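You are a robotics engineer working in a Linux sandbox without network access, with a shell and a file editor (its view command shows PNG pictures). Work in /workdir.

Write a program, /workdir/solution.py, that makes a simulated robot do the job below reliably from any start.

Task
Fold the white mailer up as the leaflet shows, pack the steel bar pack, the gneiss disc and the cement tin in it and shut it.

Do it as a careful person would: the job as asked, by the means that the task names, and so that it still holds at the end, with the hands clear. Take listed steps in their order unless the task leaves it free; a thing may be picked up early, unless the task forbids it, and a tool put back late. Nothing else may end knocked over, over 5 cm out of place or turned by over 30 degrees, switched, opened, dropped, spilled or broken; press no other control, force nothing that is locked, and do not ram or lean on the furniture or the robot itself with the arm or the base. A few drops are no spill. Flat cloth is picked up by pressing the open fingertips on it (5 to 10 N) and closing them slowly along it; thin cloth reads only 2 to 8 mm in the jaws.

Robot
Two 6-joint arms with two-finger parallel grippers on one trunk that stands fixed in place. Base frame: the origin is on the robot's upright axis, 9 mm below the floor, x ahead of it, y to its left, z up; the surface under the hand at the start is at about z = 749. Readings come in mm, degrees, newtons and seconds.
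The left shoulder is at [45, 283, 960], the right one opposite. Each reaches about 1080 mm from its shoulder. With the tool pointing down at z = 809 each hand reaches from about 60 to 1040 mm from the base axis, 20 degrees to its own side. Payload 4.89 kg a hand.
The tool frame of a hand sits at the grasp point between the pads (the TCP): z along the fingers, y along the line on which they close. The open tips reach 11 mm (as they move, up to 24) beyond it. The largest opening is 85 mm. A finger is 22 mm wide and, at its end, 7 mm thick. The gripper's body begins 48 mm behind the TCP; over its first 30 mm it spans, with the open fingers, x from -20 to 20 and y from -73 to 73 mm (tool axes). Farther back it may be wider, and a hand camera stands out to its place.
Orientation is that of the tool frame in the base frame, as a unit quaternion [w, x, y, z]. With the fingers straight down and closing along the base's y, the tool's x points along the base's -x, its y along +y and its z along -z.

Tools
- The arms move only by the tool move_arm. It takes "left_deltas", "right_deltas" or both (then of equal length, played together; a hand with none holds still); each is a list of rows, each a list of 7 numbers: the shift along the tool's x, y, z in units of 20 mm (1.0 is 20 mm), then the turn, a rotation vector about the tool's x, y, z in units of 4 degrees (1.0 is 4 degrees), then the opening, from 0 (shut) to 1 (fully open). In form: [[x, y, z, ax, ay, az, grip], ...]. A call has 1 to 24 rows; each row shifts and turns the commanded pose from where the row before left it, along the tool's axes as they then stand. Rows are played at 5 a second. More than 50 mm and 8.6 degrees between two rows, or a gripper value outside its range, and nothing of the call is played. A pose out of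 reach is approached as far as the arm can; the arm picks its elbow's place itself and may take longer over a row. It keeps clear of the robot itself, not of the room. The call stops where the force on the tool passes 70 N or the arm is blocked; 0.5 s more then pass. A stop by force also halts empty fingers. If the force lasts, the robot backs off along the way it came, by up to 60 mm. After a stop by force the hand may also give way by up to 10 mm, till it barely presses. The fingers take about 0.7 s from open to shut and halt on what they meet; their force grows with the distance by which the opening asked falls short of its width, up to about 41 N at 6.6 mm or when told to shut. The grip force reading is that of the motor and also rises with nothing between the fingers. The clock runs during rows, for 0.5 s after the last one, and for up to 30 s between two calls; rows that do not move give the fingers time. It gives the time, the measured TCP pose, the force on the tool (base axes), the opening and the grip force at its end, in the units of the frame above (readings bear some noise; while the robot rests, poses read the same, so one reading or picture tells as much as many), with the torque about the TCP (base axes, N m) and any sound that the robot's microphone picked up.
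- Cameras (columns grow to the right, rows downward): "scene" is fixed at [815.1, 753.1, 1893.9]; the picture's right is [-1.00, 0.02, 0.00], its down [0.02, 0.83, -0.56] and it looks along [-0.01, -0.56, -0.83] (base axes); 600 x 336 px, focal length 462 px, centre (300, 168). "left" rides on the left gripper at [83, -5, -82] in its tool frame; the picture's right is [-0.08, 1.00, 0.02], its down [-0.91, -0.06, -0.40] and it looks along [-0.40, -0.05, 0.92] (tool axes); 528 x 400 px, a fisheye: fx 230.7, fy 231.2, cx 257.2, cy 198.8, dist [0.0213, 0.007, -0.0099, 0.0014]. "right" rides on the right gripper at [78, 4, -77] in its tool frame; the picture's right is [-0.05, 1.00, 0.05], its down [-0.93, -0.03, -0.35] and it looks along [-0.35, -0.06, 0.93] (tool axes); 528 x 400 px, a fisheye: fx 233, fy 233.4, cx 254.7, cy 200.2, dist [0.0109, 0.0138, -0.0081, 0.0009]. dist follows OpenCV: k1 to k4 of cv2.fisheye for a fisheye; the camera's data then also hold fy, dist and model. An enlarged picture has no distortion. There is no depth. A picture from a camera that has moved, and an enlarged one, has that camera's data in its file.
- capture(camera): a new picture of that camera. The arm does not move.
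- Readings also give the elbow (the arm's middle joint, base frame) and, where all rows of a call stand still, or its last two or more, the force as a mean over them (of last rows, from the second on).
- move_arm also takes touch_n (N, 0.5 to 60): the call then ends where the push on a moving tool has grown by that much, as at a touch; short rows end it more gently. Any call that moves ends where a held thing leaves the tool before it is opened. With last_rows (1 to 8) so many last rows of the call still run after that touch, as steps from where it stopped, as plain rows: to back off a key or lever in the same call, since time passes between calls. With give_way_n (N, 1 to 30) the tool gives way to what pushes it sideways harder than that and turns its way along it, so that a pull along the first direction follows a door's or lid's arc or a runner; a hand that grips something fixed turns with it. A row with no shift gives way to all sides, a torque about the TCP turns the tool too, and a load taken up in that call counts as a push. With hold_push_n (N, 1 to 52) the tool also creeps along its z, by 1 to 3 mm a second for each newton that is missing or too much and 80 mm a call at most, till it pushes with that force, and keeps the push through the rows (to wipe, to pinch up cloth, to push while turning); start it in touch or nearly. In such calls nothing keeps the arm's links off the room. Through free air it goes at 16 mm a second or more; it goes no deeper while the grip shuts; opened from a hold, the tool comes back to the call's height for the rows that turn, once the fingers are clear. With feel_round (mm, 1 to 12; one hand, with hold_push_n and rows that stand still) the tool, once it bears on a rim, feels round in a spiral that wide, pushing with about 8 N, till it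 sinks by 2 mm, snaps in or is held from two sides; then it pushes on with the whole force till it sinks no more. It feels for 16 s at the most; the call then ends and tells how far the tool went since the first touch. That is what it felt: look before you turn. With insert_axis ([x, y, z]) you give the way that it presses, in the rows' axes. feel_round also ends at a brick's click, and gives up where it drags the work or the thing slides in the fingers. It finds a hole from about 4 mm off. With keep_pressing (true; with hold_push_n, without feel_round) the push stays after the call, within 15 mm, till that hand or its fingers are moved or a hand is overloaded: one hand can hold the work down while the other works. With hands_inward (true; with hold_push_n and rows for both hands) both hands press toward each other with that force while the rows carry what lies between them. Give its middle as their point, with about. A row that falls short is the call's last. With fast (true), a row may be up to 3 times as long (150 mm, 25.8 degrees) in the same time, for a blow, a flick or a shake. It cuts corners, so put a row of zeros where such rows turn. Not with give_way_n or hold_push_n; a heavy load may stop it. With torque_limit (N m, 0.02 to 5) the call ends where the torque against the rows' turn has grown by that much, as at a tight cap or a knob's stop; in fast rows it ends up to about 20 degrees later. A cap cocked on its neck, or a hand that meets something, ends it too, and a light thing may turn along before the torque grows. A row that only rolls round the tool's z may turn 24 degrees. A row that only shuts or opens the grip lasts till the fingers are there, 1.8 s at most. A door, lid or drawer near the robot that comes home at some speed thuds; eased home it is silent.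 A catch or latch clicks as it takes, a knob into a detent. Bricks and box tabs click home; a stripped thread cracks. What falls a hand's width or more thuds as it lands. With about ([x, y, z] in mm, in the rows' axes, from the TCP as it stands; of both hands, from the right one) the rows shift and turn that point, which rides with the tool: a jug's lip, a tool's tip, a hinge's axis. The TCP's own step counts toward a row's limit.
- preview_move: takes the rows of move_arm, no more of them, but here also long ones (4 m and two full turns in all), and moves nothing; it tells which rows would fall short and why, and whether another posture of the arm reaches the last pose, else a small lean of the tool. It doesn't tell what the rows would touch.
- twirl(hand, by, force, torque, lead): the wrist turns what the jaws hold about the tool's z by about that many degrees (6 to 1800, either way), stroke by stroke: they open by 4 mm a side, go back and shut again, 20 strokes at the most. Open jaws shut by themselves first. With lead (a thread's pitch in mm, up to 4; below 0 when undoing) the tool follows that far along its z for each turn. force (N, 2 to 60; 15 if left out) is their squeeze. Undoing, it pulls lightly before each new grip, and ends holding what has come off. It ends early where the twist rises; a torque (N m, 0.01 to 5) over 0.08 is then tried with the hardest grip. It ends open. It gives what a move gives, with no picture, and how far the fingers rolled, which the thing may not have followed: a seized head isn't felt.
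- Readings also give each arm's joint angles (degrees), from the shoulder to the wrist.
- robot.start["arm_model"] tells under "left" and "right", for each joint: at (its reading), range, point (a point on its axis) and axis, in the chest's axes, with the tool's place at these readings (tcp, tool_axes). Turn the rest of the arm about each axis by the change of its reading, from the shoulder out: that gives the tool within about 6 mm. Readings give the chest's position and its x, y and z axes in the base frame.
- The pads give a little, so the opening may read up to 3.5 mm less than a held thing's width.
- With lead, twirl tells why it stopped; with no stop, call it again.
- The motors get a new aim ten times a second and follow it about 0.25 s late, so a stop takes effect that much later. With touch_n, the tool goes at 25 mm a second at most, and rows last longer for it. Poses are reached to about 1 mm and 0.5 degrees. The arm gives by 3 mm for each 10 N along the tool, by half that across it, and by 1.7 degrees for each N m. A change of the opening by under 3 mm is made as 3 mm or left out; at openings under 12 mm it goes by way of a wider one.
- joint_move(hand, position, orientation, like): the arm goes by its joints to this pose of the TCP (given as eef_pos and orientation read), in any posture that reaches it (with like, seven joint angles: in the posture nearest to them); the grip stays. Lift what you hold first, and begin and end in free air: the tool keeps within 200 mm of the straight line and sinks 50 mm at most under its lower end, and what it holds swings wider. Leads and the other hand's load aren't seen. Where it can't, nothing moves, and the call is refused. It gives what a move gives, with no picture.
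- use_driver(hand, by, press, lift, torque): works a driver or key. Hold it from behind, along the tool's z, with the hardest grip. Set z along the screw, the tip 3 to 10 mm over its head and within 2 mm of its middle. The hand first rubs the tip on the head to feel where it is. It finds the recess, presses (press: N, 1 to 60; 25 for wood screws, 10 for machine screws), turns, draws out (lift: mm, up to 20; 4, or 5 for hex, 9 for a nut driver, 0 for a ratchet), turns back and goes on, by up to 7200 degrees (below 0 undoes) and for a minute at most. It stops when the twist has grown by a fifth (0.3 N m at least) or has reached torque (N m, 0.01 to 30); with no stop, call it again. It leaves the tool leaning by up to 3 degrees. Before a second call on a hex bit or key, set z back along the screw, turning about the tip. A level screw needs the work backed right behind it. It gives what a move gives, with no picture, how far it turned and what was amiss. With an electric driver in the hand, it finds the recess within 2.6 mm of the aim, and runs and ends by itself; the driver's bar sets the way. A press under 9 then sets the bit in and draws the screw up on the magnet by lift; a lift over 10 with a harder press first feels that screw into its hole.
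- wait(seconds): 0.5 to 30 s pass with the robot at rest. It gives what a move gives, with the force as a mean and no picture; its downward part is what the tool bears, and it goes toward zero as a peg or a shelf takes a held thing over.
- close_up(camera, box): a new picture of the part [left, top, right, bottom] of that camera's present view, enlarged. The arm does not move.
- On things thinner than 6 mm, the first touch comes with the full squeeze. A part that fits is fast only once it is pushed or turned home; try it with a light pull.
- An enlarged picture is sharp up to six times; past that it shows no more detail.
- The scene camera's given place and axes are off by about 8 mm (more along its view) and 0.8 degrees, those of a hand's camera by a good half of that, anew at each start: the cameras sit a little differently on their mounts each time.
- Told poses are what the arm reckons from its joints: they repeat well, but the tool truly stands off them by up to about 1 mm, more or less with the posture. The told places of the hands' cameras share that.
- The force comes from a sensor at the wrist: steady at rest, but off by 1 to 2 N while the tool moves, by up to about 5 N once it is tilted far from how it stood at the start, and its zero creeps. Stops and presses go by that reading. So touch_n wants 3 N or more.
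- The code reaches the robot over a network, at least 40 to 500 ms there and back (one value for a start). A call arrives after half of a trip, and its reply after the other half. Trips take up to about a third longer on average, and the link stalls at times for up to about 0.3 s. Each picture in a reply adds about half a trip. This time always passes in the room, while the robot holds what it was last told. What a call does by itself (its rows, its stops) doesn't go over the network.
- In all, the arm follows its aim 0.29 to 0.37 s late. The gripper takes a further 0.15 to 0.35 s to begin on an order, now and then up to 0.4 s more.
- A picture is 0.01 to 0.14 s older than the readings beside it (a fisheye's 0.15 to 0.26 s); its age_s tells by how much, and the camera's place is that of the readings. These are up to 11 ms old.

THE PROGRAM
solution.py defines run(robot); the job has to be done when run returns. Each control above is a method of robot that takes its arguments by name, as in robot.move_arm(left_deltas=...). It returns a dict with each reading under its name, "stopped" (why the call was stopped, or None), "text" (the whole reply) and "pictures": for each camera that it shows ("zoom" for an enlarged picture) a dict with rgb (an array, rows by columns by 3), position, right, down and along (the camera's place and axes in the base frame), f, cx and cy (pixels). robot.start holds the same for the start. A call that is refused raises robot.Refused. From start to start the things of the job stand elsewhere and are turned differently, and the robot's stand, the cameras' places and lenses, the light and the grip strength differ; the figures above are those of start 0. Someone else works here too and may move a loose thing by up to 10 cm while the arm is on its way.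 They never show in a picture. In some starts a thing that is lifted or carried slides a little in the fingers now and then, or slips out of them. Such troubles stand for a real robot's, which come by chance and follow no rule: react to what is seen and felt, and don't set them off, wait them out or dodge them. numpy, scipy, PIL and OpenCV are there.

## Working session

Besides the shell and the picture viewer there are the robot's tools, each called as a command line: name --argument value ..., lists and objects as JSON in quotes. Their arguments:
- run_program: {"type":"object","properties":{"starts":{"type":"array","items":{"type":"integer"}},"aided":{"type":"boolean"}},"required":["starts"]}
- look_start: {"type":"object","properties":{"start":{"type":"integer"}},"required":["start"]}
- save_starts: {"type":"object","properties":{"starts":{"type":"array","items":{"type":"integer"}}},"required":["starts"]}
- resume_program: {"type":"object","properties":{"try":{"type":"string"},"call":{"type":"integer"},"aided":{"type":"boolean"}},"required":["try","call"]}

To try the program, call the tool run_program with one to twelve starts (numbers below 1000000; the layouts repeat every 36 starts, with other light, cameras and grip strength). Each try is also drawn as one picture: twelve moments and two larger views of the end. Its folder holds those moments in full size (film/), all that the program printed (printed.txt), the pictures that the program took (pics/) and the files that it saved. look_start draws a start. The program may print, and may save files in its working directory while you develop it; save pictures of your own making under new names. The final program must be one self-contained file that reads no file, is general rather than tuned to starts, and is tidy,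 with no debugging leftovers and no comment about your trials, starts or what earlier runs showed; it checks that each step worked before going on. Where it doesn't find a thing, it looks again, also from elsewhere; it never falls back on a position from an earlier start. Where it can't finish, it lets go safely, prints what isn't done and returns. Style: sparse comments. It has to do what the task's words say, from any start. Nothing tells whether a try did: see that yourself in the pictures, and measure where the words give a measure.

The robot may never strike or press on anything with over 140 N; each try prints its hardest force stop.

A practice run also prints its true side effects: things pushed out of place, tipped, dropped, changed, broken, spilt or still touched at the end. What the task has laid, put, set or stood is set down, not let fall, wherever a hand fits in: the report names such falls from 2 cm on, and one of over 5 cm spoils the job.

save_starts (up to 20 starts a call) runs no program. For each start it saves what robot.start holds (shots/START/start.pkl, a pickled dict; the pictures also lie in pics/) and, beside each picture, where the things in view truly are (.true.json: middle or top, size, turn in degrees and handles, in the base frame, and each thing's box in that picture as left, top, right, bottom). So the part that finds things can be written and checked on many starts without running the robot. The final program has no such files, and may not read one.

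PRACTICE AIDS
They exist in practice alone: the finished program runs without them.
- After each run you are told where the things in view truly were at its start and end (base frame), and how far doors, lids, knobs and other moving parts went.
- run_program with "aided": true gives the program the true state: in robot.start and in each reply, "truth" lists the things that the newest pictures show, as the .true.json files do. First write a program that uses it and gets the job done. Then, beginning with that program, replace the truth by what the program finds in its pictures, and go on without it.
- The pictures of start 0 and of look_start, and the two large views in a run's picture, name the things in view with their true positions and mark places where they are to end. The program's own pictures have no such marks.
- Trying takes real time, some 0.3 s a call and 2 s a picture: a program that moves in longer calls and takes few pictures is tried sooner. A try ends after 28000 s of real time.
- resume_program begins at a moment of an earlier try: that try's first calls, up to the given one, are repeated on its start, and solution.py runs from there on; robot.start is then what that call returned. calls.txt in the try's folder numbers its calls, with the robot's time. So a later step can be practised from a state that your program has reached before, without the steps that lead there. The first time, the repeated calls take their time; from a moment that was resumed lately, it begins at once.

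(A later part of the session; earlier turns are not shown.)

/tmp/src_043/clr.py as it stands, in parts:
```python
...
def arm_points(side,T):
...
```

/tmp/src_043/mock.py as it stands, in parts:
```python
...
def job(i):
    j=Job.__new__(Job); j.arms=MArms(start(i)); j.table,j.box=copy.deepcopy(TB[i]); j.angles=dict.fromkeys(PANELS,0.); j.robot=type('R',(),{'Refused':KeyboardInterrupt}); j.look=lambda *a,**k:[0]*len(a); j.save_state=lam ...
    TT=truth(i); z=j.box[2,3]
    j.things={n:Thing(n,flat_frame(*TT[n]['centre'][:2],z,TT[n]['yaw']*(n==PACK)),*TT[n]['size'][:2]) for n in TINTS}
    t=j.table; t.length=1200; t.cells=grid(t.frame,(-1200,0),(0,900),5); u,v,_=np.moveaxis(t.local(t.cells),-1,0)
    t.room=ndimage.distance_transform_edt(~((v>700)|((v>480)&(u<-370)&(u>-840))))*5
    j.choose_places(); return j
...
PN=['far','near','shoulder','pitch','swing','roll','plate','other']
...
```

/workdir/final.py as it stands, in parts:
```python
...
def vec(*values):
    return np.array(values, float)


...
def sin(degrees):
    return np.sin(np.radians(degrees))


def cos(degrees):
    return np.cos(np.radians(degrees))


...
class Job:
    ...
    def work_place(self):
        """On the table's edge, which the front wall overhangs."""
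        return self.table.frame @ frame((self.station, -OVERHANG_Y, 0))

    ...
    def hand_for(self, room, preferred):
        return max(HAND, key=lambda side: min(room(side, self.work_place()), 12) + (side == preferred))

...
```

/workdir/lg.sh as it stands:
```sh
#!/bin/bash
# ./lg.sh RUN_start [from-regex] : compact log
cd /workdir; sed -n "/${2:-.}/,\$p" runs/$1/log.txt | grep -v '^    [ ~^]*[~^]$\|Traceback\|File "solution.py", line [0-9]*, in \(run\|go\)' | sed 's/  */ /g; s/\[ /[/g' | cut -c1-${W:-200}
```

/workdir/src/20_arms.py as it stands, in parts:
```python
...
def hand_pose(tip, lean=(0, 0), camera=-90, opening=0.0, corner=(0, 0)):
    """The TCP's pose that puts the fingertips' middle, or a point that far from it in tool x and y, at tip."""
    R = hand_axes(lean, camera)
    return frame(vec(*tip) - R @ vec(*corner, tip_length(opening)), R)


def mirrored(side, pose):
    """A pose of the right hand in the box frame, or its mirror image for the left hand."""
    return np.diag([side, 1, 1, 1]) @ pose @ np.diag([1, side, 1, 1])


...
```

run_program --starts '[35,27,7,12,34,0,6,2]' --aided true

```text
start 35: the program ran to its end; ended at 798 s after 391 calls; force stops 0; side effects: none; picture: runs/044_start35/film.png
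truly, at the start (base frame, mm): white mailer middle [595.0, 439.0, 734.0], turned -57.0 degrees; steel bar pack middle [611.0, 789.0, 741.0], turned 82.0 degrees; white mailer inside top [598.0, 441.0, 736.0], turned -57.0 degrees; gneiss disc middle [486.0, 79.0, 742.0], turned -135.0 degrees; cement tin middle [560.0, 158.0, 741.0], turned 159.0 degrees; white mailer left inner wall middle [483.0, 610.0, 734.0], turned to 0.0 degrees (shut 90.0, open 0.0); white mailer left wall top middle [502.0, 581.0, 734.0], turned to 0.0 degrees (shut 90.0, open 0.0); white mailer left outer wall middle [521.0, 552.0, 734.0], turned to 0.0 degrees (shut 90.0, open 0.0); white mailer left back ear middle [602.0, 596.0, 734.0], turned to 0.0 degrees (shut 90.0, open 0.0); white mailer left front ear middle [448.0, 495.0, 734.0], turned to -0.0 degrees (shut 90.0, open 0.0); white mailer left lid wing middle [687.0, 637.0, 734.0], turned to 0.0 degrees (shut 90.0, open 0.0); white mailer right front ear middle [588.0, 282.0, 734.0], turned to -0.0 degrees (shut 90.0, open 0.0); white mailer back wall middle [673.0, 490.0, 734.0], turned to -0.0 degrees (shut 90.0, open 0.0); white mailer right inner wall middle [707.0, 268.0, 734.0], turned to 0.0 degrees (shut 90.0, open 0.0); white mailer front wall middle [517.0, 388.0, 734.0], turned to 0.0 degrees (shut 90.0, open 0.0); white mailer right wall top middle [688.0, 297.0, 734.0], turned to 0.0 degrees (shut 90.0, open 0.0)
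truly, at the end (base frame, mm): white mailer right wall top middle [467.0, 26.0, 798.0], turned to 87.8 degrees (shut 90.0, open 0.0); white mailer left wall top middle [481.0, 226.0, 797.0], turned to 90.8 degrees (shut 90.0, open 0.0); white mailer right outer wall middle [467.0, 23.0, 766.0], turned to 89.6 degrees (shut 90.0, open 0.0); white mailer left outer wall middle [482.0, 230.0, 766.0], turned to 89.6 degrees (shut 90.0, open 0.0); white mailer right inner wall middle [468.0, 30.0, 767.0], turned to 91.6 degrees (shut 90.0, open 0.0); white mailer right lid wing middle [468.0, 36.0, 772.0], turned to 94.7 degrees (shut 90.0, open 0.0); white mailer left inner wall middle [481.0, 222.0, 766.0], turned to 88.6 degrees (shut 90.0, open 0.0); white mailer left lid wing middle [481.0, 215.0, 772.0], turned to 96.2 degrees (shut 90.0, open 0.0); white mailer lid middle [475.0, 126.0, 795.0], turned to 91.0 degrees (shut 90.0, open 0.0); white mailer front wall middle [413.0, 131.0, 766.0], turned to 89.2 degrees (shut 90.0, open 0.0); white mailer tuck flap middle [416.0, 130.0, 765.0], turned to 88.6 degrees (shut 90.0, open 0.0)
truly, parts that move: white mailer left inner wall turns from 90 (shut) to 0 (open) degrees: 0 at the start, 0 to 112.5 on the way, 88.6 at the end; white mailer left wall top turns from 90 (shut) to 0 (open) degrees: 0 at the start, 0 to 99.4 on the way, 90.8 at the end; white mailer left outer wall turns from 90 (shut) to 0 (open) degrees: 0 at the start, 0 to 90.5 on the way, 89.6 at the end; white mailer left back ear turns from 90 (shut) to 0 (open) degrees: 0 at the start, -16.3 to 158.8 on the way, 89.5 at the end; white mailer left front ear turns from 90 (shut) to 0 (open) degrees: -0 at the start, -24.5 to 160.7 on the way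, 89.5 at the end; white mailer left lid wing turns from 90 (shut) to 0 (open) degrees: 0 at the start, 0 to 163.4 on the way, 96.2 at the end; white mailer right front ear turns from 90 (shut) to 0 (open) degrees: -0 at the start, -24.5 to 159.6 on the way, 89.6 at the end; white mailer back wall turns from 90 (shut) to 0 (open) degrees: -0 at the start, -0.9 to 142.2 on the way, 91.2 at the end
done

start 27: the program ran to its end; ended at 193 s after 132 calls; force stops 1, the hardest at 70 N; side effects: none; picture: runs/044_start27/film.png
truly, at the start (base frame, mm): white mailer middle [660.0, 388.0, 736.0], turned -23.0 degrees; steel bar pack middle [430.0, 203.0, 742.0], turned 162.0 degrees; white mailer inside top [661.0, 391.0, 737.0], turned -23.0 degrees; gneiss disc middle [443.0, 336.0, 743.0], turned 41.0 degrees; cement tin middle [669.0, 762.0, 743.0], turned -144.0 degrees; white mailer left inner wall middle [472.0, 468.0, 736.0], turned to 0.0 degrees (shut 90.0, open 0.0); white mailer left wall top middle [503.0, 454.0, 736.0], turned to 0.0 degrees (shut 90.0, open 0.0); white mailer left back ear middle [578.0, 522.0, 736.0], turned to 0.0 degrees (shut 90.0, open 0.0); white mailer left outer wall middle [535.0, 441.0, 736.0], turned to 0.0 degrees (shut 90.0, open 0.0); white mailer left lid wing middle [626.0, 604.0, 736.0], turned to 0.0 degrees (shut 90.0, open 0.0); white mailer left front ear middle [506.0, 353.0, 736.0], turned to -0.0 degrees (shut 90.0, open 0.0); white mailer back wall middle [696.0, 473.0, 736.0], turned to -0.0 degrees (shut 90.0, open 0.0); white mailer lid middle [732.0, 557.0, 736.0], turned to -0.0 degrees (shut 90.0, open 0.0); white mailer front wall middle [623.0, 302.0, 736.0], turned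 to 0.0 degrees (shut 90.0, open 0.0)
truly, at the end (base frame, mm): white mailer middle [507.0, 48.0, 736.0], turned -26.0 degrees; steel bar pack middle [499.0, 575.0, 742.0], turned 162.0 degrees; white mailer inside top [509.0, 51.0, 737.0], turned -26.0 degrees; gneiss disc middle [557.0, 667.0, 743.0], turned 41.0 degrees; cement tin middle [669.0, 762.0, 743.0], turned -144.0 degrees; white mailer left back ear middle [432.0, 186.0, 736.0], turned to 0.0 degrees (shut 90.0, open 0.0); white mailer right front ear middle [582.0, -90.0, 736.0], turned to 0.0 degrees (shut 90.0, open 0.0); white mailer left lid wing middle [484.0, 265.0, 736.0], turned to 0.0 degrees (shut 90.0, open 0.0); white mailer right wall top middle [660.0, -26.0, 736.0], turned to 0.0 degrees (shut 90.0, open 0.0); white mailer right inner wall middle [691.0, -41.0, 736.0], turned to 0.0 degrees (shut 90.0, open 0.0); white mailer right outer wall middle [628.0, -11.0, 736.0], turned to 0.0 degrees (shut 90.0, open 0.0); white mailer left outer wall middle [385.0, 106.0, 736.0], turned to -0.0 degrees (shut 90.0, open 0.0); white mailer left wall top middle [354.0, 121.0, 736.0], turned to 0.0 degrees (shut 90.0, open 0.0); white mailer back wall middle [547.0, 131.0, 736.0], turned to -0.0 degrees (shut 90.0, open 0.0); white mailer lid middle [587.0, 214.0, 736.0], turned to 0.0 degrees (shut 90.0, open 0.0); white mailer left inner wall middle [323.0, 136.0, 736.0], turned to -0.0 degrees (shut 90.0, open 0.0)
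truly, parts that move: white mailer left inner wall turns from 90 (shut) to 0 (open) degrees: 0 at the start, 0 to 0 on the way, -0 at the end; white mailer left wall top turns from 90 (shut) to 0 (open) degrees: 0 at the start, 0 to 0 on the way, 0 at the end; white mailer left back ear turns from 90 (shut) to 0 (open) degrees: 0 at the start, 0 to 0 on the way, 0 at the end; white mailer left outer wall turns from 90 (shut) to 0 (open) degrees: 0 at the start, 0 to 0 on the way, -0 at the end; white mailer left lid wing turns from 90 (shut) to 0 (open) degrees: 0 at the start, 0 to 0 on the way, 0 at the end; white mailer left front ear turns from 90 (shut) to 0 (open) degrees: -0 at the start, -0 to -0 on the way, -0 at the end; white mailer back wall turns from 90 (shut) to 0 (open) degrees: -0 at the start, -0 to -0 on the way, -0 at the end; white mailer lid turns from 90 (shut) to 0 (open) degrees: -0 at the start, -0 to -0 on the way, 0 at the end
FAILED laying the blank at the table's edge a move was stopped in row 4 (left hand): the force on the tool passed its limit at 70 N (the readings are from after the stop); the commanded pose is now the measured one

start 7: the program ran to its end; ended at 880 s after 415 calls; force stops 0; side effects: none; picture: runs/044_start7/film.png
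truly, at the start (base frame, mm): white mailer middle [571.0, 498.0, 749.0], turned -85.0 degrees; steel bar pack middle [608.0, 792.0, 756.0], turned 55.0 degrees; white mailer inside top [575.0, 498.0, 751.0], turned -85.0 degrees; gneiss disc middle [552.0, 134.0, 756.0], turned -168.0 degrees; cement tin middle [445.0, 215.0, 757.0], turned -179.0 degrees; white mailer left front ear middle [470.0, 617.0, 749.0], turned to -0.0 degrees (shut 90.0, open 0.0); white mailer front wall middle [479.0, 490.0, 749.0], turned to 0.0 degrees (shut 90.0, open 0.0); white mailer left outer wall middle [561.0, 632.0, 749.0], turned to 0.0 degrees (shut 90.0, open 0.0); white mailer left wall top middle [558.0, 667.0, 749.0], turned to 0.0 degrees (shut 90.0, open 0.0); white mailer left inner wall middle [555.0, 701.0, 749.0], turned to 0.0 degrees (shut 90.0, open 0.0); white mailer left back ear middle [653.0, 632.0, 749.0], turned to 0.0 degrees (shut 90.0, open 0.0); white mailer back wall middle [664.0, 505.0, 749.0], turned to -0.0 degrees (shut 90.0, open 0.0); white mailer right front ear middle [490.0, 363.0, 749.0], turned to -0.0 degrees (shut 90.0, open 0.0); white mailer right outer wall middle [582.0, 363.0, 749.0], turned to 0.0 degrees (shut 90.0, open 0.0); white mailer right wall top middle [585.0, 328.0, 749.0], turned to 0.0 degrees (shut 90.0, open 0.0); white mailer left lid wing middle [747.0, 627.0, 749.0], turned to 0.0 degrees (shut 90.0, open 0.0)
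truly, at the end (base frame, mm): white mailer right wall top middle [470.0, 33.0, 812.0], turned to 84.6 degrees (shut 90.0, open 0.0); white mailer left wall top middle [479.0, 234.0, 812.0], turned to 92.5 degrees (shut 90.0, open 0.0); white mailer right outer wall middle [470.0, 30.0, 781.0], turned to 89.6 degrees (shut 90.0, open 0.0); white mailer left outer wall middle [479.0, 237.0, 781.0], turned to 89.6 degrees (shut 90.0, open 0.0); white mailer right inner wall middle [470.0, 37.0, 782.0], turned to 94.7 degrees (shut 90.0, open 0.0); white mailer right lid wing middle [471.0, 43.0, 786.0], turned to 93.2 degrees (shut 90.0, open 0.0); white mailer left inner wall middle [479.0, 230.0, 781.0], turned to 86.8 degrees (shut 90.0, open 0.0); white mailer left lid wing middle [478.0, 223.0, 786.0], turned to 95.7 degrees (shut 90.0, open 0.0); white mailer lid middle [475.0, 134.0, 810.0], turned to 91.0 degrees (shut 90.0, open 0.0); white mailer front wall middle [413.0, 136.0, 780.0], turned to 89.2 degrees (shut 90.0, open 0.0); white mailer back wall middle [535.0, 131.0, 781.0], turned to 91.2 degrees (shut 90.0, open 0.0)
truly, parts that move: white mailer left front ear turns from 90 (shut) to 0 (open) degrees: -0 at the start, -18.2 to 159.9 on the way, 89.5 at the end; white mailer front wall turns from 90 (shut) to 0 (open) degrees: 0 at the start, -4.3 to 142.9 on the way, 89.2 at the end; white mailer left outer wall turns from 90 (shut) to 0 (open) degrees: 0 at the start, 0 to 90.4 on the way, 89.6 at the end; white mailer left wall top turns from 90 (shut) to 0 (open) degrees: 0 at the start, 0 to 99.2 on the way, 92.5 at the end; white mailer left inner wall turns from 90 (shut) to 0 (open) degrees: 0 at the start, 0 to 114 on the way, 86.8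 at the end; white mailer left back ear turns from 90 (shut) to 0 (open) degrees: 0 at the start, -8.7 to 159.3 on the way, 89.5 at the end; white mailer back wall turns from 90 (shut) to 0 (open) degrees: -0 at the start, -0.8 to 139 on the way, 91.2 at the end; white mailer right front ear turns from 90 (shut) to 0 (open) degrees: -0 at the start, -18.2 to 157.1 on the way, 89.6 at the end
done

start 12: the program ran to its end; ended at 554 s after 320 calls; force stops 0; side effects: none; picture: runs/044_start12/film.png
truly, at the start (base frame, mm): white mailer middle [745.0, 9.0, 736.0], turned -132.0 degrees; steel bar pack middle [635.0, -256.0, 743.0], turned -59.0 degrees; white mailer inside top [748.0, 6.0, 737.0], turned -132.0 degrees; gneiss disc middle [463.0, -152.0, 743.0], turned -81.0 degrees; cement tin middle [1041.0, 86.0, 743.0], turned 161.0 degrees; white mailer right inner wall middle [609.0, -143.0, 736.0], turned to 0.0 degrees (shut 90.0, open 0.0); white mailer right wall top middle [632.0, -117.0, 736.0], turned to 0.0 degrees (shut 90.0, open 0.0); white mailer right outer wall middle [655.0, -92.0, 736.0], turned to 0.0 degrees (shut 90.0, open 0.0); white mailer right back ear middle [728.0, -147.0, 736.0], turned to 0.0 degrees (shut 90.0, open 0.0); white mailer left front ear middle [762.0, 165.0, 736.0], turned to -0.0 degrees (shut 90.0, open 0.0); white mailer right front ear middle [592.0, -25.0, 736.0], turned to -0.0 degrees (shut 90.0, open 0.0); white mailer front wall middle [676.0, 71.0, 736.0], turned to 0.0 degrees (shut 90.0, open 0.0); white mailer right lid wing middle [806.0, -201.0, 736.0], turned to 0.0 degrees (shut 90.0, open 0.0); white mailer left outer wall middle [836.0, 109.0, 736.0], turned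 to 0.0 degrees (shut 90.0, open 0.0); white mailer left wall top middle [859.0, 135.0, 736.0], turned to 0.0 degrees (shut 90.0, open 0.0); white mailer left inner wall middle [882.0, 161.0, 736.0], turned to 0.0 degrees (shut 90.0, open 0.0)
truly, at the end (base frame, mm): white mailer middle [651.0, -26.0, 736.0], turned -125.0 degrees; steel bar pack middle [688.0, 17.0, 746.0], turned -34.0 degrees; white mailer inside top [655.0, -28.0, 737.0], turned -125.0 degrees; gneiss disc middle [539.0, -177.0, 743.0], turned -7.0 degrees; cement tin middle [992.0, 114.0, 743.0], turned 137.0 degrees; white mailer left lid wing middle [768.0, 34.0, 860.0], turned to 0.0 degrees (shut 90.0, open 0.0); white mailer right lid wing middle [636.0, -156.0, 860.0], turned to 0.0 degrees (shut 90.0, open 0.0); white mailer tuck flap middle [701.0, -60.0, 947.0], turned to 1.2 degrees (shut 90.0, open 0.0); white mailer left wall top middle [709.0, 57.0, 799.0], turned to 84.9 degrees (shut 90.0, open 0.0); white mailer lid middle [702.0, -61.0, 859.0], turned to 1.0 degrees (shut 90.0, open 0.0); white mailer left back ear middle [737.0, 37.0, 766.0], turned to 89.5 degrees (shut 90.0, open 0.0); white mailer left outer wall middle [711.0, 59.0, 768.0], turned to 89.6 degrees (shut 90.0, open 0.0); white mailer left inner wall middle [707.0, 53.0, 768.0], turned to 94.4 degrees (shut 90.0, open 0.0); white mailer left front ear middle [681.0, 76.0, 766.0], turned to 89.5 degrees (shut 90.0, open 0.0); white mailer right wall top middle [594.0, -108.0, 799.0], turned to 91.6 degrees (shut 90.0, open 0.0); white mailer right back ear middle [622.0, -127.0, 766.0], turned to 89.5 degrees (shut 90.0, open 0.0)
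truly, parts that move: white mailer right inner wall turns from 90 (shut) to 0 (open) degrees: 0 at the start, 0 to 107.1 on the way, 87.8 at the end; white mailer right wall top turns from 90 (shut) to 0 (open) degrees: 0 at the start, 0 to 99.7 on the way, 91.6 at the end; white mailer right outer wall turns from 90 (shut) to 0 (open) degrees: 0 at the start, 0 to 90.5 on the way, 89.6 at the end; white mailer right back ear turns from 90 (shut) to 0 (open) degrees: 0 at the start, -18.8 to 157.4 on the way, 89.5 at the end; white mailer left front ear turns from 90 (shut) to 0 (open) degrees: -0 at the start, -23.7 to 160.4 on the way, 89.5 at the end; white mailer right front ear turns from 90 (shut) to 0 (open) degrees: -0 at the start, -23.7 to 158.8 on the way, 89.5 at the end; white mailer front wall turns from 90 (shut) to 0 (open) degrees: 0 at the start, -4.3 to 145 on the way, 89.7 at the end; white mailer right lid wing turns from 90 (shut) to 0 (open) degrees: 0 at the start, 0 to 0 on the way, 0 at the end
FAILED packing the gneiss disc a move was out of reach

start 34: the program ran to its end; ended at 682 s after 370 calls; force stops 0; side effects: none; picture: runs/044_start34/film.png
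truly, at the start (base frame, mm): white mailer middle [706.0, 78.0, 734.0], turned -133.0 degrees; steel bar pack middle [501.0, -215.0, 741.0], turned -92.0 degrees; white mailer inside top [709.0, 75.0, 736.0], turned -133.0 degrees; gneiss disc middle [573.0, -170.0, 741.0], turned 126.0 degrees; cement tin middle [1043.0, 327.0, 741.0], turned -164.0 degrees; white mailer front wall middle [637.0, 141.0, 734.0], turned to 0.0 degrees (shut 90.0, open 0.0); white mailer right lid wing middle [763.0, -133.0, 734.0], turned to 0.0 degrees (shut 90.0, open 0.0); white mailer left front ear middle [725.0, 234.0, 734.0], turned to -0.0 degrees (shut 90.0, open 0.0); white mailer right front ear middle [552.0, 47.0, 734.0], turned to -0.0 degrees (shut 90.0, open 0.0); white mailer right back ear middle [687.0, -78.0, 734.0], turned to 0.0 degrees (shut 90.0, open 0.0); white mailer right inner wall middle [567.0, -72.0, 734.0], turned to 0.0 degrees (shut 90.0, open 0.0); white mailer left outer wall middle [797.0, 177.0, 734.0], turned to 0.0 degrees (shut 90.0, open 0.0); white mailer right wall top middle [590.0, -47.0, 734.0], turned to 0.0 degrees (shut 90.0, open 0.0); white mailer right outer wall middle [614.0, -21.0, 734.0], turned to 0.0 degrees (shut 90.0, open 0.0); white mailer left wall top middle [821.0, 203.0, 734.0], turned to 0.0 degrees (shut 90.0, open 0.0); white mailer tuck flap middle [906.0, -107.0, 734.0], turned to -0.0 degrees (shut 90.0, open 0.0)
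truly, at the end (base frame, mm): white mailer left wall top middle [736.0, 160.0, 798.0], turned to 84.9 degrees (shut 90.0, open 0.0); white mailer right wall top middle [632.0, -12.0, 797.0], turned to 89.3 degrees (shut 90.0, open 0.0); white mailer right outer wall middle [630.0, -14.0, 766.0], turned to 89.6 degrees (shut 90.0, open 0.0); white mailer left outer wall middle [737.0, 163.0, 766.0], turned to 89.6 degrees (shut 90.0, open 0.0); white mailer left inner wall middle [734.0, 157.0, 767.0], turned to 94.4 degrees (shut 90.0, open 0.0); white mailer right inner wall middle [634.0, -8.0, 766.0], turned to 90.0 degrees (shut 90.0, open 0.0); white mailer right lid wing middle [637.0, -3.0, 772.0], turned to 94.4 degrees (shut 90.0, open 0.0); white mailer left lid wing middle [730.0, 151.0, 772.0], turned to 95.9 degrees (shut 90.0, open 0.0); white mailer lid middle [684.0, 74.0, 795.0], turned to 91.0 degrees (shut 90.0, open 0.0); white mailer front wall middle [631.0, 106.0, 765.0], turned to 89.2 degrees (shut 90.0, open 0.0); white mailer tuck flap middle [633.0, 105.0, 764.0], turned to 88.6 degrees (shut 90.0, open 0.0); white mailer back wall middle [736.0, 43.0, 766.0], turned to 91.2 degrees (shut 90.0, open 0.0)
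truly, parts that move: white mailer front wall turns from 90 (shut) to 0 (open) degrees: 0 at the start, -4.3 to 144.3 on the way, 89.2 at the end; white mailer right lid wing turns from 90 (shut) to 0 (open) degrees: 0 at the start, 0 to 161.3 on the way, 94.4 at the end; white mailer left front ear turns from 90 (shut) to 0 (open) degrees: -0 at the start, -21.9 to 159.6 on the way, 89.5 at the end; white mailer right front ear turns from 90 (shut) to 0 (open) degrees: -0 at the start, -21.9 to 161.4 on the way, 89.6 at the end; white mailer right back ear turns from 90 (shut) to 0 (open) degrees: 0 at the start, -17.1 to 156.1 on the way, 89.5 at the end; white mailer right inner wall turns from 90 (shut) to 0 (open) degrees: 0 at the start, 0 to 119.3 on the way, 90 at the end; white mailer left outer wall turns from 90 (shut) to 0 (open) degrees: 0 at the start, 0 to 90.4 on the way, 89.6 at the end; white mailer right wall top turns from 90 (shut) to 0 (open) degrees: 0 at the start, 0 to 99.4 on the way, 89.3 at the end
done

start 0: the program ran to its end; ended at 735 s after 383 calls; force stops 0; side effects: none; picture: runs/044_start0/film.png
truly, at the start (base frame, mm): white mailer middle [732.0, 113.0, 751.0], turned -128.0 degrees; steel bar pack middle [1037.0, 122.0, 758.0], turned 152.0 degrees; white mailer inside top [735.0, 111.0, 752.0], turned -128.0 degrees; gneiss disc middle [630.0, -230.0, 759.0], turned 66.0 degrees; cement tin middle [521.0, -98.0, 758.0], turned 52.0 degrees; white mailer front wall middle [659.0, 170.0, 751.0], turned to 0.0 degrees (shut 90.0, open 0.0); white mailer right front ear middle [582.0, 69.0, 751.0], turned to -0.0 degrees (shut 90.0, open 0.0); white mailer right inner wall middle [607.0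, -48.0, 751.0], turned to 0.0 degrees (shut 90.0, open 0.0); white mailer right wall top middle [628.0, -21.0, 751.0], turned to 0.0 degrees (shut 90.0, open 0.0); white mailer left front ear middle [737.0, 270.0, 751.0], turned to -0.0 degrees (shut 90.0, open 0.0); white mailer right outer wall middle [649.0, 7.0, 751.0], turned to 0.0 degrees (shut 90.0, open 0.0); white mailer right back ear middle [727.0, -43.0, 751.0], turned to 0.0 degrees (shut 90.0, open 0.0); white mailer left outer wall middle [815.0, 220.0, 751.0], turned to 0.0 degrees (shut 90.0, open 0.0); white mailer right lid wing middle [808.0, -91.0, 751.0], turned to 0.0 degrees (shut 90.0, open 0.0); white mailer left wall top middle [836.0, 248.0, 751.0], turned to 0.0 degrees (shut 90.0, open 0.0); white mailer back wall middle [806.0, 56.0, 751.0], turned to -0.0 degrees (shut 90.0, open 0.0)
truly, at the end (base frame, mm): white mailer right wall top middle [637.0, -23.0, 814.0], turned to 86.3 degrees (shut 90.0, open 0.0); white mailer left wall top middle [744.0, 146.0, 814.0], turned to 85.8 degrees (shut 90.0, open 0.0); white mailer right outer wall middle [635.0, -25.0, 783.0], turned to 89.6 degrees (shut 90.0, open 0.0); white mailer left outer wall middle [746.0, 149.0, 783.0], turned to 89.6 degrees (shut 90.0, open 0.0); white mailer right inner wall middle [639.0, -19.0, 783.0], turned to 93.0 degrees (shut 90.0, open 0.0); white mailer right lid wing middle [642.0, -14.0, 788.0], turned to 94.0 degrees (shut 90.0, open 0.0); white mailer left inner wall middle [742.0, 143.0, 783.0], turned to 93.6 degrees (shut 90.0, open 0.0); white mailer left lid wing middle [739.0, 137.0, 788.0], turned to 95.6 degrees (shut 90.0, open 0.0); white mailer lid middle [691.0, 62.0, 811.0], turned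 to 91.0 degrees (shut 90.0, open 0.0); white mailer front wall middle [638.0, 95.0, 782.0], turned to 89.2 degrees (shut 90.0, open 0.0); white mailer back wall middle [742.0, 29.0, 782.0], turned to 91.2 degrees (shut 90.0, open 0.0)
truly, parts that move: white mailer front wall turns from 90 (shut) to 0 (open) degrees: 0 at the start, -4.1 to 144.5 on the way, 89.2 at the end; white mailer right front ear turns from 90 (shut) to 0 (open) degrees: -0 at the start, -22.3 to 158.5 on the way, 89.5 at the end; white mailer right inner wall turns from 90 (shut) to 0 (open) degrees: 0 at the start, 0 to 119.4 on the way, 93 at the end; white mailer right wall top turns from 90 (shut) to 0 (open) degrees: 0 at the start, 0 to 99.5 on the way, 86.3 at the end; white mailer left front ear turns from 90 (shut) to 0 (open) degrees: -0 at the start, -22.3 to 160.7 on the way, 89.5 at the end; white mailer right outer wall turns from 90 (shut) to 0 (open) degrees: 0 at the start, 0 to 90.5 on the way, 89.6 at the end; white mailer right back ear turns from 90 (shut) to 0 (open) degrees: 0 at the start, -16.5 to 157.6 on the way, 89.5 at the end; white mailer left outer wall turns from 90 (shut) to 0 (open) degrees: 0 at the start, 0 to 90.4 on the way, 89.6 at the end
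done

start 6: the program ran to its end; ended at 933 s after 430 calls; force stops 0; side effects: none; picture: runs/044_start6/film.png
truly, at the start (base frame, mm): white mailer middle [677.0, 33.0, 746.0], turned -148.0 degrees; steel bar pack middle [1001.0, 303.0, 753.0], turned -118.0 degrees; white mailer inside top [679.0, 30.0, 748.0], turned -148.0 degrees; gneiss disc middle [416.0, -178.0, 754.0], turned -69.0 degrees; cement tin middle [589.0, -313.0, 753.0], turned 170.0 degrees; white mailer front wall middle [628.0, 112.0, 746.0], turned to 0.0 degrees (shut 90.0, open 0.0); white mailer right front ear middle [521.0, 43.0, 746.0], turned to -0.0 degrees (shut 90.0, open 0.0); white mailer right lid wing middle [678.0, -185.0, 746.0], turned to 0.0 degrees (shut 90.0, open 0.0); white mailer left front ear middle [737.0, 179.0, 746.0], turned to -0.0 degrees (shut 90.0, open 0.0); white mailer right outer wall middle [563.0, -38.0, 746.0], turned to 0.0 degrees (shut 90.0, open 0.0); white mailer right wall top middle [534.0, -57.0, 746.0], turned to 0.0 degrees (shut 90.0, open 0.0); white mailer tuck flap middle [822.0, -197.0, 746.0], turned to -0.0 degrees (shut 90.0, open 0.0); white mailer right back ear middle [618.0, -112.0, 746.0], turned to 0.0 degrees (shut 90.0, open 0.0); white mailer right inner wall middle [504.0, -75.0, 746.0], turned to 0.0 degrees (shut 90.0, open 0.0); white mailer lid middle [775.0, -123.0, 746.0], turned to -0.0 degrees (shut 90.0, open 0.0); white mailer left outer wall middle [792.0, 105.0, 746.0], turned to 0.0 degrees (shut 90.0, open 0.0)
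truly, at the end (base frame, mm): white mailer middle [652.0, 47.0, 746.0], turned -123.0 degrees; white mailer right wall top middle [598.0, -37.0, 809.0], turned to 89.3 degrees (shut 90.0, open 0.0); white mailer left wall top middle [706.0, 132.0, 809.0], turned to 86.0 degrees (shut 90.0, open 0.0); white mailer right outer wall middle [596.0, -40.0, 778.0], turned to 89.6 degrees (shut 90.0, open 0.0); white mailer left outer wall middle [708.0, 134.0, 778.0], turned to 89.6 degrees (shut 90.0, open 0.0); white mailer right inner wall middle [600.0, -34.0, 778.0], turned to 90.1 degrees (shut 90.0, open 0.0); white mailer right lid wing middle [604.0, -28.0, 784.0], turned to 95.5 degrees (shut 90.0, open 0.0); white mailer left inner wall middle [704.0, 128.0, 779.0], turned to 93.3 degrees (shut 90.0, open 0.0); white mailer left lid wing middle [700.0, 122.0, 784.0], turned to 96.2 degrees (shut 90.0, open 0.0); white mailer lid middle [652.0, 47.0, 807.0], turned to 91.0 degrees (shut 90.0, open 0.0); white mailer front wall middle [600.0, 81.0, 777.0], turned to 89.2 degrees (shut 90.0, open 0.0); white mailer tuck flap middle [602.0, 79.0, 776.0], turned to 88.6 degrees (shut 90.0, open 0.0); white mailer back wall middle [703.0, 14.0, 778.0], turned to 91.2 degrees (shut 90.0, open 0.0)
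truly, parts that move: white mailer front wall turns from 90 (shut) to 0 (open) degrees: 0 at the start, -4.2 to 146.3 on the way, 89.2 at the end; white mailer right front ear turns from 90 (shut) to 0 (open) degrees: -0 at the start, -27.5 to 161.7 on the way, 89.6 at the end; white mailer right lid wing turns from 90 (shut) to 0 (open) degrees: 0 at the start, 0 to 161.5 on the way, 95.5 at the end; white mailer left front ear turns from 90 (shut) to 0 (open) degrees: -0 at the start, -27.5 to 160.7 on the way, 89.5 at the end; white mailer right outer wall turns from 90 (shut) to 0 (open) degrees: 0 at the start, 0 to 90.5 on the way, 89.6 at the end; white mailer right wall top turns from 90 (shut) to 0 (open) degrees: 0 at the start, 0 to 99.3 on the way, 89.3 at the end; white mailer tuck flap turns from 90 (shut) to 0 (open) degrees: -0 at the start, -0 to 111.6 on the way, 88.6 at the end; white mailer right back ear turns from 90 (shut) to 0 (open) degrees: 0 at the start, -17 to 154.8 on the way, 89.5 at the end
done

start 2: the program ran to its end; ended at 317 s after 164 calls; force stops 0; side effects: none; picture: runs/044_start2/film.png
truly, at the start (base frame, mm): white mailer middle [678.0, 435.0, 746.0], turned 139.0 degrees; steel bar pack middle [639.0, 37.0, 753.0], turned 94.0 degrees; white mailer inside top [675.0, 432.0, 748.0], turned 139.0 degrees; gneiss disc middle [692.0, 694.0, 754.0], turned 26.0 degrees; cement tin middle [570.0, 90.0, 754.0], turned -160.0 degrees; white mailer right back ear middle [521.0, 449.0, 746.0], turned to 0.0 degrees (shut 90.0, open 0.0); white mailer right inner wall middle [523.0, 569.0, 746.0], turned to 0.0 degrees (shut 90.0, open 0.0); white mailer right wall top middle [549.0, 546.0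, 746.0], turned to 0.0 degrees (shut 90.0, open 0.0); white mailer right outer wall middle [576.0, 524.0, 746.0], turned to 0.0 degrees (shut 90.0, open 0.0); white mailer right lid wing middle [469.0, 371.0, 746.0], turned to 0.0 degrees (shut 90.0, open 0.0); white mailer right front ear middle [641.0, 588.0, 746.0], turned to -0.0 degrees (shut 90.0, open 0.0); white mailer left lid wing middle [643.0, 219.0, 746.0], turned to 0.0 degrees (shut 90.0, open 0.0); white mailer tuck flap middle [499.0, 229.0, 746.0], turned to -0.0 degrees (shut 90.0, open 0.0); white mailer back wall middle [616.0, 365.0, 746.0], turned to -0.0 degrees (shut 90.0, open 0.0); white mailer lid middle [557.0, 296.0, 746.0], turned to -0.0 degrees (shut 90.0, open 0.0); white mailer front wall middle [738.0, 505.0, 746.0], turned to 0.0 degrees (shut 90.0, open 0.0)
truly, at the end (base frame, mm): white mailer middle [458.0, 124.0, 746.0], turned -103.0 degrees; steel bar pack middle [747.0, -149.0, 753.0], turned 94.0 degrees; white mailer inside top [462.0, 123.0, 748.0], turned -103.0 degrees; gneiss disc middle [692.0, 694.0, 754.0], turned 26.0 degrees; cement tin middle [843.0, -41.0, 754.0], turned -160.0 degrees; white mailer right inner wall middle [414.0, -75.0, 747.0], turned to -0.1 degrees (shut 90.0, open 0.0); white mailer right wall top middle [421.0, -42.0, 746.0], turned to -0.1 degrees (shut 90.0, open 0.0); white mailer left inner wall middle [503.0, 323.0, 746.0], turned to 0.1 degrees (shut 90.0, open 0.0); white mailer right outer wall middle [429.0, -8.0, 746.0], turned to 0.3 degrees (shut 90.0, open 0.0); white mailer left wall top middle [495.0, 290.0, 746.0], turned to 0.1 degrees (shut 90.0, open 0.0); white mailer left front ear middle [397.0, 269.0, 746.0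], turned to 0.2 degrees (shut 90.0, open 0.0); white mailer right front ear middle [341.0, 20.0, 747.0], turned to 0.7 degrees (shut 90.0, open 0.0); white mailer left outer wall middle [488.0, 256.0, 746.0], turned to 0.0 degrees (shut 90.0, open 0.0); white mailer right back ear middle [520.0, -20.0, 746.0], turned to 0.5 degrees (shut 90.0, open 0.0); white mailer left back ear middle [576.0, 228.0, 746.0], turned to 0.0 degrees (shut 90.0, open 0.0); white mailer front wall middle [368.0, 144.0, 746.0], turned to 0.1 degrees (shut 90.0, open 0.0)
truly, parts that move: white mailer right back ear turns from 90 (shut) to 0 (open) degrees: 0 at the start, -0.1 to 0.5 on the way, 0.5 at the end; white mailer right inner wall turns from 90 (shut) to 0 (open) degrees: 0 at the start, -0.1 to 0 on the way, -0.1 at the end; white mailer right wall top turns from 90 (shut) to 0 (open) degrees: 0 at the start, -0.1 to 0.1 on the way, -0.1 at the end; white mailer right outer wall turns from 90 (shut) to 0 (open) degrees: 0 at the start, -0.9 to 0.6 on the way, 0.3 at the end; white mailer right lid wing turns from 90 (shut) to 0 (open) degrees: 0 at the start, 0 to 0.2 on the way, 0 at the end; white mailer right front ear turns from 90 (shut) to 0 (open) degrees: -0 at the start, -0.9 to 0.8 on the way, 0.7 at the end; white mailer left lid wing turns from 90 (shut) to 0 (open) degrees: 0 at the start, 0 to 1.2 on the way, 0.6 at the end; white mailer tuck flap turns from 90 (shut) to 0 (open) degrees: -0 at the start, -0 to 0.5 on the way, 0.4 at the end
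FAILED raising the back wall the card did not stay folded
```

```bash
cd /workdir; grep -n '!!\|>>' runs/044_start*/log.txt | grep -v 'touch$\|heard' | sed 's/runs.044_start//; s/.log.txt//; s/  */ /g; s/approached as far as the arm can//; s/; the commanded pose is now the measured one//' | cut -c1-200; W=170 ./lg.sh 044_start27 '^-- 1' | tail -42
```

```text
0:189: >> 367 stopped in row 3 (right hand): the held thing left the tool
12:21: >> 27 stopped in row 5 (right hand): the held thing left the tool
12:22:!! failed: a thing slipped from the fingers
12:151: >> 306 stopped in row 18 (right hand): the held thing left the tool
12:152:!! failed: a thing slipped from the fingers
12:159: !! room left -15
12:160: >> 319 left hand out of reach, : row 12 (row 12: joint 3 at its end (1 is at the shoulder); short by 8.0 mm and 1.0 degrees)
2:53:!! not folded
2:59:!! not folded
2:60:!! fetch
2:75:!! not folded
27:45: >> 129 stops so far: 1, the hardest at 70 N
27:46: >> 129 stopped in row 4 (left hand): the force on the tool passed its limit at 70 N (the readings are from after the stop)
27:62: >> 131 stops so far: 1, the hardest at 70 N
27:63: >> 132 stops so far: 1, the hardest at 70 N
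34:184: >> 357 stopped in row 2 (right hand): the held thing left the tool
6:38: >> 66 stopped in row 2 (left hand): the held thing left the tool
6:39:!! failed: a thing slipped from the fingers
6:81: >> 169 left hand out of reach, : row 1 (row 1: the arm can't take that pose from this posture; short by 0.0 mm and 3.0 degrees)
6:119: >> 237 stopped in row 9 (left hand): the held thing left the tool
6:120:!! failed: a thing slipped from the fingers
6:160: >> 316 stopped in row 7 (right hand): the held thing left the tool
6:161:!! failed: a thing slipped from the fingers
6:208: >> 418 stopped in row 2 (right hand): the held thing left the tool
7:55:!! not folded
7:140: >> 269 stopped in row 2 (right hand): the held thing left the tool
7:141:!! failed: a thing slipped from the fingers
7:205: >> 402 stopped in row 2 (right hand): the held thing left the tool
-- 1 laying the blank at the table's edge
 park steel bar pack -1 0 0 [-740.3 55.4 0. ]
 ~~ drift right [-4.8 -0.1 1.6] 0.26
 spot steel bar pack [0.63]
 thing steel bar pack err [0.3 -0.5] size [67.6 45.3] [71. 46. 16.] yaw err -0
 >> 89 touch
 89 121.2 set down l[-219 110 3] e0 w46 F[0 0 1] r[164 -982 262] e0 w85 F[0 1 -1] box [1 1 0 0] 
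 park gneiss disc -1 180 0 [-840.5 94.9 0. ]
 spot gneiss disc [0.02]
 thing gneiss disc err [1.7 -0.1] size [51. 51.] [52. 52. 17.] 
 >> 102 touch
102 140.9 set down l[-202 217 3] e0 w52 F[0 0 0] r[160 -984 263] e0 w85 F[-1 1 0] box [1 1 0 0] 
 cage {1: ('front', 1), -1: ('wing', -1)} 45 45
 box agreed 0.98
111 155.7 down l[-145 136 0] e2 w0 F[-1 -1 6] r[176 -71 4] e1 w0 F[1 0 2] box [1 0 0 0] 
 >> 115 touch
115 175.4 slid l[-124 136 0] e0 w0 F[0 0 0] r[164 -85 0] e0 w0 F[-3 -3 7] box [-3 1 -3 0] 
 ~~ drift right [-1. 0.3 2.7] 0.34
 box agreed 1.0
 cage {1: ('front', 1), -1: ('wing', -1)} 21 21
 box agreed 0.97
128 187.6 down l[-145 137 -1] e1 w0 F[-1 0 5] r[177 -81 0] e2 w0 F[-1 0 5] box [1 0 0 0] 
 >> 129 stops so far: 1, the hardest at 70 N
 >> 129 stopped in row 4 (left hand): the force on the tool passed its limit at 70 N (the readings are from after the stop); the commanded pose is now the measured one
 File "solution.py", line 1941, in play
 log('--',k,n); f(); j.save_state(k+1)
 File "solution.py", line 1247, in place_blank
 self.slide(*((nooks, route[:count]) if count > min(3, len(route) - 1) else choose_push(self.box, self.work_place())))
 File "solution.py", line 1215, in slide
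 arms.move(paths, speed=25, touch_n=35)
 File "solution.py", line 276, in move
 raise Failed("a move was " + stopped)
<run_path>.Failed: a move was stopped in row 4 (left hand): the force on the tool passed its limit at 70 N (the readings are from after the stop); the commanded pose is n

130 189.0 error l[-136 133 -1] e0 w0 F[-1 -1 3] r[174 -78 0] e0 w0 F[0 1 1] box [1 0 0 0] 
 >> 131 stops so far: 1, the hardest at 70 N
 >> 132 stops so far: 1, the hardest at 70 N
```

```bash
cd /workdir && W=170 ./lg.sh 044_start2 '^-- 1' | grep -v 'spot\|box agreed\|drift' | tail -32 | head -28
```

```text
-- 2 raising the back wall
 91 161.7 tipped l[-110 285 25] e1 w0 F[1 -1 0] r[1 -122 -6] e3 w85 F[1 0 4] box [-1 -3 0 13] fw=-4
 94 167.8 pressed l[-67 264 24] e1 w0 F[1 -1 -1] r[1 -30 11] e0 w86 F[8 -1 34] box [10 -4 -5 0] llw=1
 96 180.8 held l[1 21 29] e1 w0 F[0 0 0] r[1 -30 11] e0 w86 F[7 -1 34] box [10 -4 -5 0] 
 fits 0.81 0.81 {'front': 2, ('front ear', 1): -2, ('front ear', -1): -3, 'back': 0, 'lid': 0, 'flap': 1, ('wing', 1): -1, ('wing', -1): 2, ('back ear', 1): 0, ('back ear
104 191.4 inspected l[-222 -86 170] e2 w0 F[1 -1 0] r[215 -48 169] e1 w0 F[0 0 0] box [0 0 0 0] 
!! not folded
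107 204.7 tipped l[-109 285 24] e1 w0 F[1 -1 0] r[-1 -121 -6] e2 w85 F[1 1 3] box [-1 -3 0 14] fw=-4 llw=1
110 210.8 pressed l[-67 263 25] e1 w0 F[1 0 -1] r[-1 -29 11] e0 w86 F[5 0 35] box [8 -2 -5 0] llw=1
112 223.8 held l[2 20 28] e2 w0 F[1 0 0] r[-1 -29 11] e0 w86 F[4 0 35] box [8 -2 -5 0] 
 fits 0.81 0.82 {'front': 2, ('front ear', 1): -2, ('front ear', -1): -3, 'back': 0, 'lid': 0, 'flap': 2, ('wing', 1): -1, ('wing', -1): 2, ('back ear', 1): 0, ('back ear
120 236.1 inspected l[-221 -88 170] e1 w0 F[1 -1 0] r[215 -49 171] e1 w0 F[0 0 0] box [-1 0 0 0] 
!! not folded
!! fetch
 cage {1: ('wing', 1), -1: ('wing', -1)} 7 7
127 247.2 down l[-144 137 0] e3 w0 F[0 -2 5] r[149 139 0] e3 w0 F[1 0 5] box [0 0 0 0] llw=1
128 251.6 slid l[-129 133 0] e3 w0 F[1 2 5] r[130 136 0] e4 w0 F[2 3 5] box [1 3 1 0] 
 edge agreed 0.53
144 267.3 studied l[-170 49 170] e1 w0 F[0 0 1] r[169 51 170] e1 w0 F[0 1 0] box [0 -1 0 0] 
148 280.1 tipped l[-110 284 24] e1 w0 F[1 0 -1] r[-1 -119 -7] e2 w85 F[1 1 4] box [0 -4 0 15] fw=-4
151 286.2 pressed l[-68 263 24] e1 w0 F[1 -1 -1] r[0 -28 11] e0 w86 F[8 -1 36] box [10 -2 -5 0] 
153 299.2 held l[1 21 29] e1 w0 F[0 0 0] r[-1 -28 11] e0 w86 F[6 0 36] box [10 -2 -5 0] 
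 fits 0.82 0.81 {'front': 2, ('front ear', 1): -2, ('front ear', -1): -4, 'back': 0, 'lid': 0, 'flap': 1, ('wing', 1): -1, ('wing', -1): -1, ('back ear', 1): 1, ('back ea
161 310.0 inspected l[-221 -90 170] e0 w0 F[1 0 0] r[216 -49 170] e1 w0 F[1 0 0] box [0 -1 0 0] 
!! not folded
 File "solution.py", line 1941, in play
 log('--',k,n); f(); j.save_state(k+1)
 File "solution.py", line 1811, in fold
```

```bash
cd /workdir && grep -h 'tipped\|pressed' runs/04[34]_start*/log.txt | sed 's/  */ /g; s/.*\(tipped\|pressed\) l\(\[[^]]*\]\).*box/\1 \2/' | paste - - | cut -c1-170; W=170 ./lg.sh 044_start7 '^-- 2' | head -12 | cut -c1-150; cat > /tmp/a.py <<'E'
import sys; sys.path[:0]=['/workdir/src']
from mock import *
J=[job(i) for i in range(36)]
for lean,b in ((46.5,25),(52,25),(57,25),(57,15),(57,5),(62,15),(62,25)):
    out=[]
    for j in J:
        h=j.hand_for(back_room,1); W=j.work_place()
        T=[W@mirrored(h,hand_pose(p,lean*vec(cos(b),sin(b)),b)) for p in((110,285,14),(60,264,14))]
        r=np.min([room_parts(h,t) for t in T],0); z=min(min(a[2],c[2])-rr for a,c,rr in clr.arm_points(h,T[0]).values())-W[2,3]
        out.append((r.min(),PN[r.argmin()],z,h))
    print(lean,b,[(round(o[0]),o[1],o[3]) for o in sorted(out)[:5]],'lowest',round(min(o[2] for o in out)))
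E
python3 /tmp/a.py
```

```text
tipped [ 1 -121 -6] [ 0 -4 0 13] fw=-4	pressed [ 1 -29 10] [-1 -2 1 0] bw=9 fw=1 l=7
tipped [ 0 -120 -7] [ 0 -4 0 16] fw=-4	pressed [ 0 -28 11] [-2 -2 1 0] bw=9 fw=1 l=7
tipped [-109 284 25] [ 0 -4 0 13] fw=-4	pressed [-68 264 24] [ 1 -2 -1 0] bw=9 fw=1 l=7
tipped [-110 285 24] [ 1 -4 0 16] fw=-4	pressed [-68 263 24] [ 3 -1 -1 0] bw=9 fw=1 l=7
tipped [ 0 -121 -7] [-1 -4 0 16] fw=-4	pressed [ 0 -29 11] [-3 -2 1 0] bw=9 fw=1 l=7
tipped [ 1 -121 -6] [ 0 -2 0 12] fw=-4	pressed [ 1 -29 10] [-2 -1 1 0] bw=9 fw=1 l=7
tipped [-110 285 25] [-1 -3 0 13] fw=-4	pressed [-67 264 24] [10 -4 -5 0] llw=1
tipped [-109 285 24] [-1 -3 0 14] fw=-4 llw=1	pressed [-67 263 25] [ 8 -2 -5 0] llw=1
tipped [-110 284 24] [ 0 -4 0 15] fw=-4	pressed [-68 263 24] [10 -2 -5 0] 
tipped [ 1 -121 -8] [ 0 -6 0 19] fw=-4	pressed [ 0 -29 11] [-2 -2 1 0] bw=9 fw=1 l=7
tipped [-110 284 23] [ 0 -7 0 20] fw=-4	pressed [-68 263 23] [ 3 -1 -1 0] bw=9 fw=1 l=7
tipped [ 1 -120 -6] [ 1 -4 0 15] fw=-4	pressed [ 1 -28 11] [-2 -2 1 0] bw=9 fw=1 l=7
tipped [-110 285 24] [ 0 -4 0 15] fw=-4	pressed [-68 264 24] [ 9 -6 -5 0] 
tipped [-110 284 24] [-1 -4 1 15] fw=-4	pressed [-68 263 24] [ 5 -7 -3 0] bw=7 l=6
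-- 2 raising the back wall
 87 171.8 tipped l[-110 285 24] e0 w0 F[-2 0 1] r[0 -120 -7] e1 w85 F[1 1 3] box [0 -4 0 15] fw=-4
 90 178.5 pressed l[-68 264 24] e0 w0 F[-2 0 0] r[1 -29 11] e0 w86 F[7 1 34] box [9 -6 -5 0] 
 92 191.9 held l[0 20 29] e1 w0 F[0 1 0] r[1 -29 11] e0 w86 F[6 2 34] box [9 -6 -5 0] 
 ~~ drift right [-0.5 1.7 -1.3] 0.29
 fits 0.79 0.79 {'front': 2, ('front ear', 1): -4, ('front ear', -1): -2, 'back': 0, 'lid': 0, 'flap': -1, ('wing', 1): -1, ('wing', -1): -1, ('back e
100 203.6 inspected l[-222 -84 170] e0 w0 F[0 0 1] r[214 -47 172] e0 w0 F[1 0 0] box [0 -1 0 0] 
!! not folded
103 218.2 tipped l[-110 284 24] e1 w0 F[-2 -1 1] r[1 -121 -7] e1 w85 F[0 1 3] box [-1 -4 1 15] fw=-4
106 224.9 pressed l[-68 263 24] e1 w0 F[-2 0 0] r[1 -29 11] e0 w86 F[6 4 34] box [5 -7 -3 0] bw=7 l=6
108 238.3 held l[1 24 32] e5 w0 F[-2 8 8] r[1 -29 11] e0 w86 F[7 1 35] box [5 -8 -3 0] bw=139 lbe=-9 l=-9 rbe=-9
 fits 0.78 0.78 {'front': 2, ('front ear', 1): -4, ('front ear', -1): -2, 'back': 81, 'lid': -4, 'flap': 11, ('wing', 1): 0, ('wing', -1): 1, ('back e
46.5 25 [(21, 'far', -1), (28, 'far', -1), (34, 'swing', 1), (34, 'swing', 1), (34, 'swing', 1)] lowest 88
52 25 [(13, 'far', -1), (22, 'far', -1), (28, 'swing', 1), (28, 'swing', 1), (28, 'swing', 1)] lowest 76
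57 25 [(4, 'far', -1), (15, 'far', -1), (23, 'swing', 1), (23, 'swing', 1), (23, 'swing', 1)] lowest 59
57 15 [(24, 'swing', 1), (25, 'swing', 1), (26, 'swing', 1), (26, 'far', -1), (26, 'swing', 1)] lowest 41
57 5 [(27, 'swing', 1), (28, 'swing', -1), (28, 'swing', -1), (28, 'swing', -1), (28, 'swing', -1)] lowest 30
62 15 [(19, 'swing', 1), (20, 'swing', 1), (21, 'far', -1), (21, 'swing', 1), (21, 'swing', 1)] lowest 15
62 25 [(-11, 'far', -1), (6, 'far', -1), (18, 'swing', 1), (18, 'swing', 1), (18, 'swing', 1)] lowest 34
```

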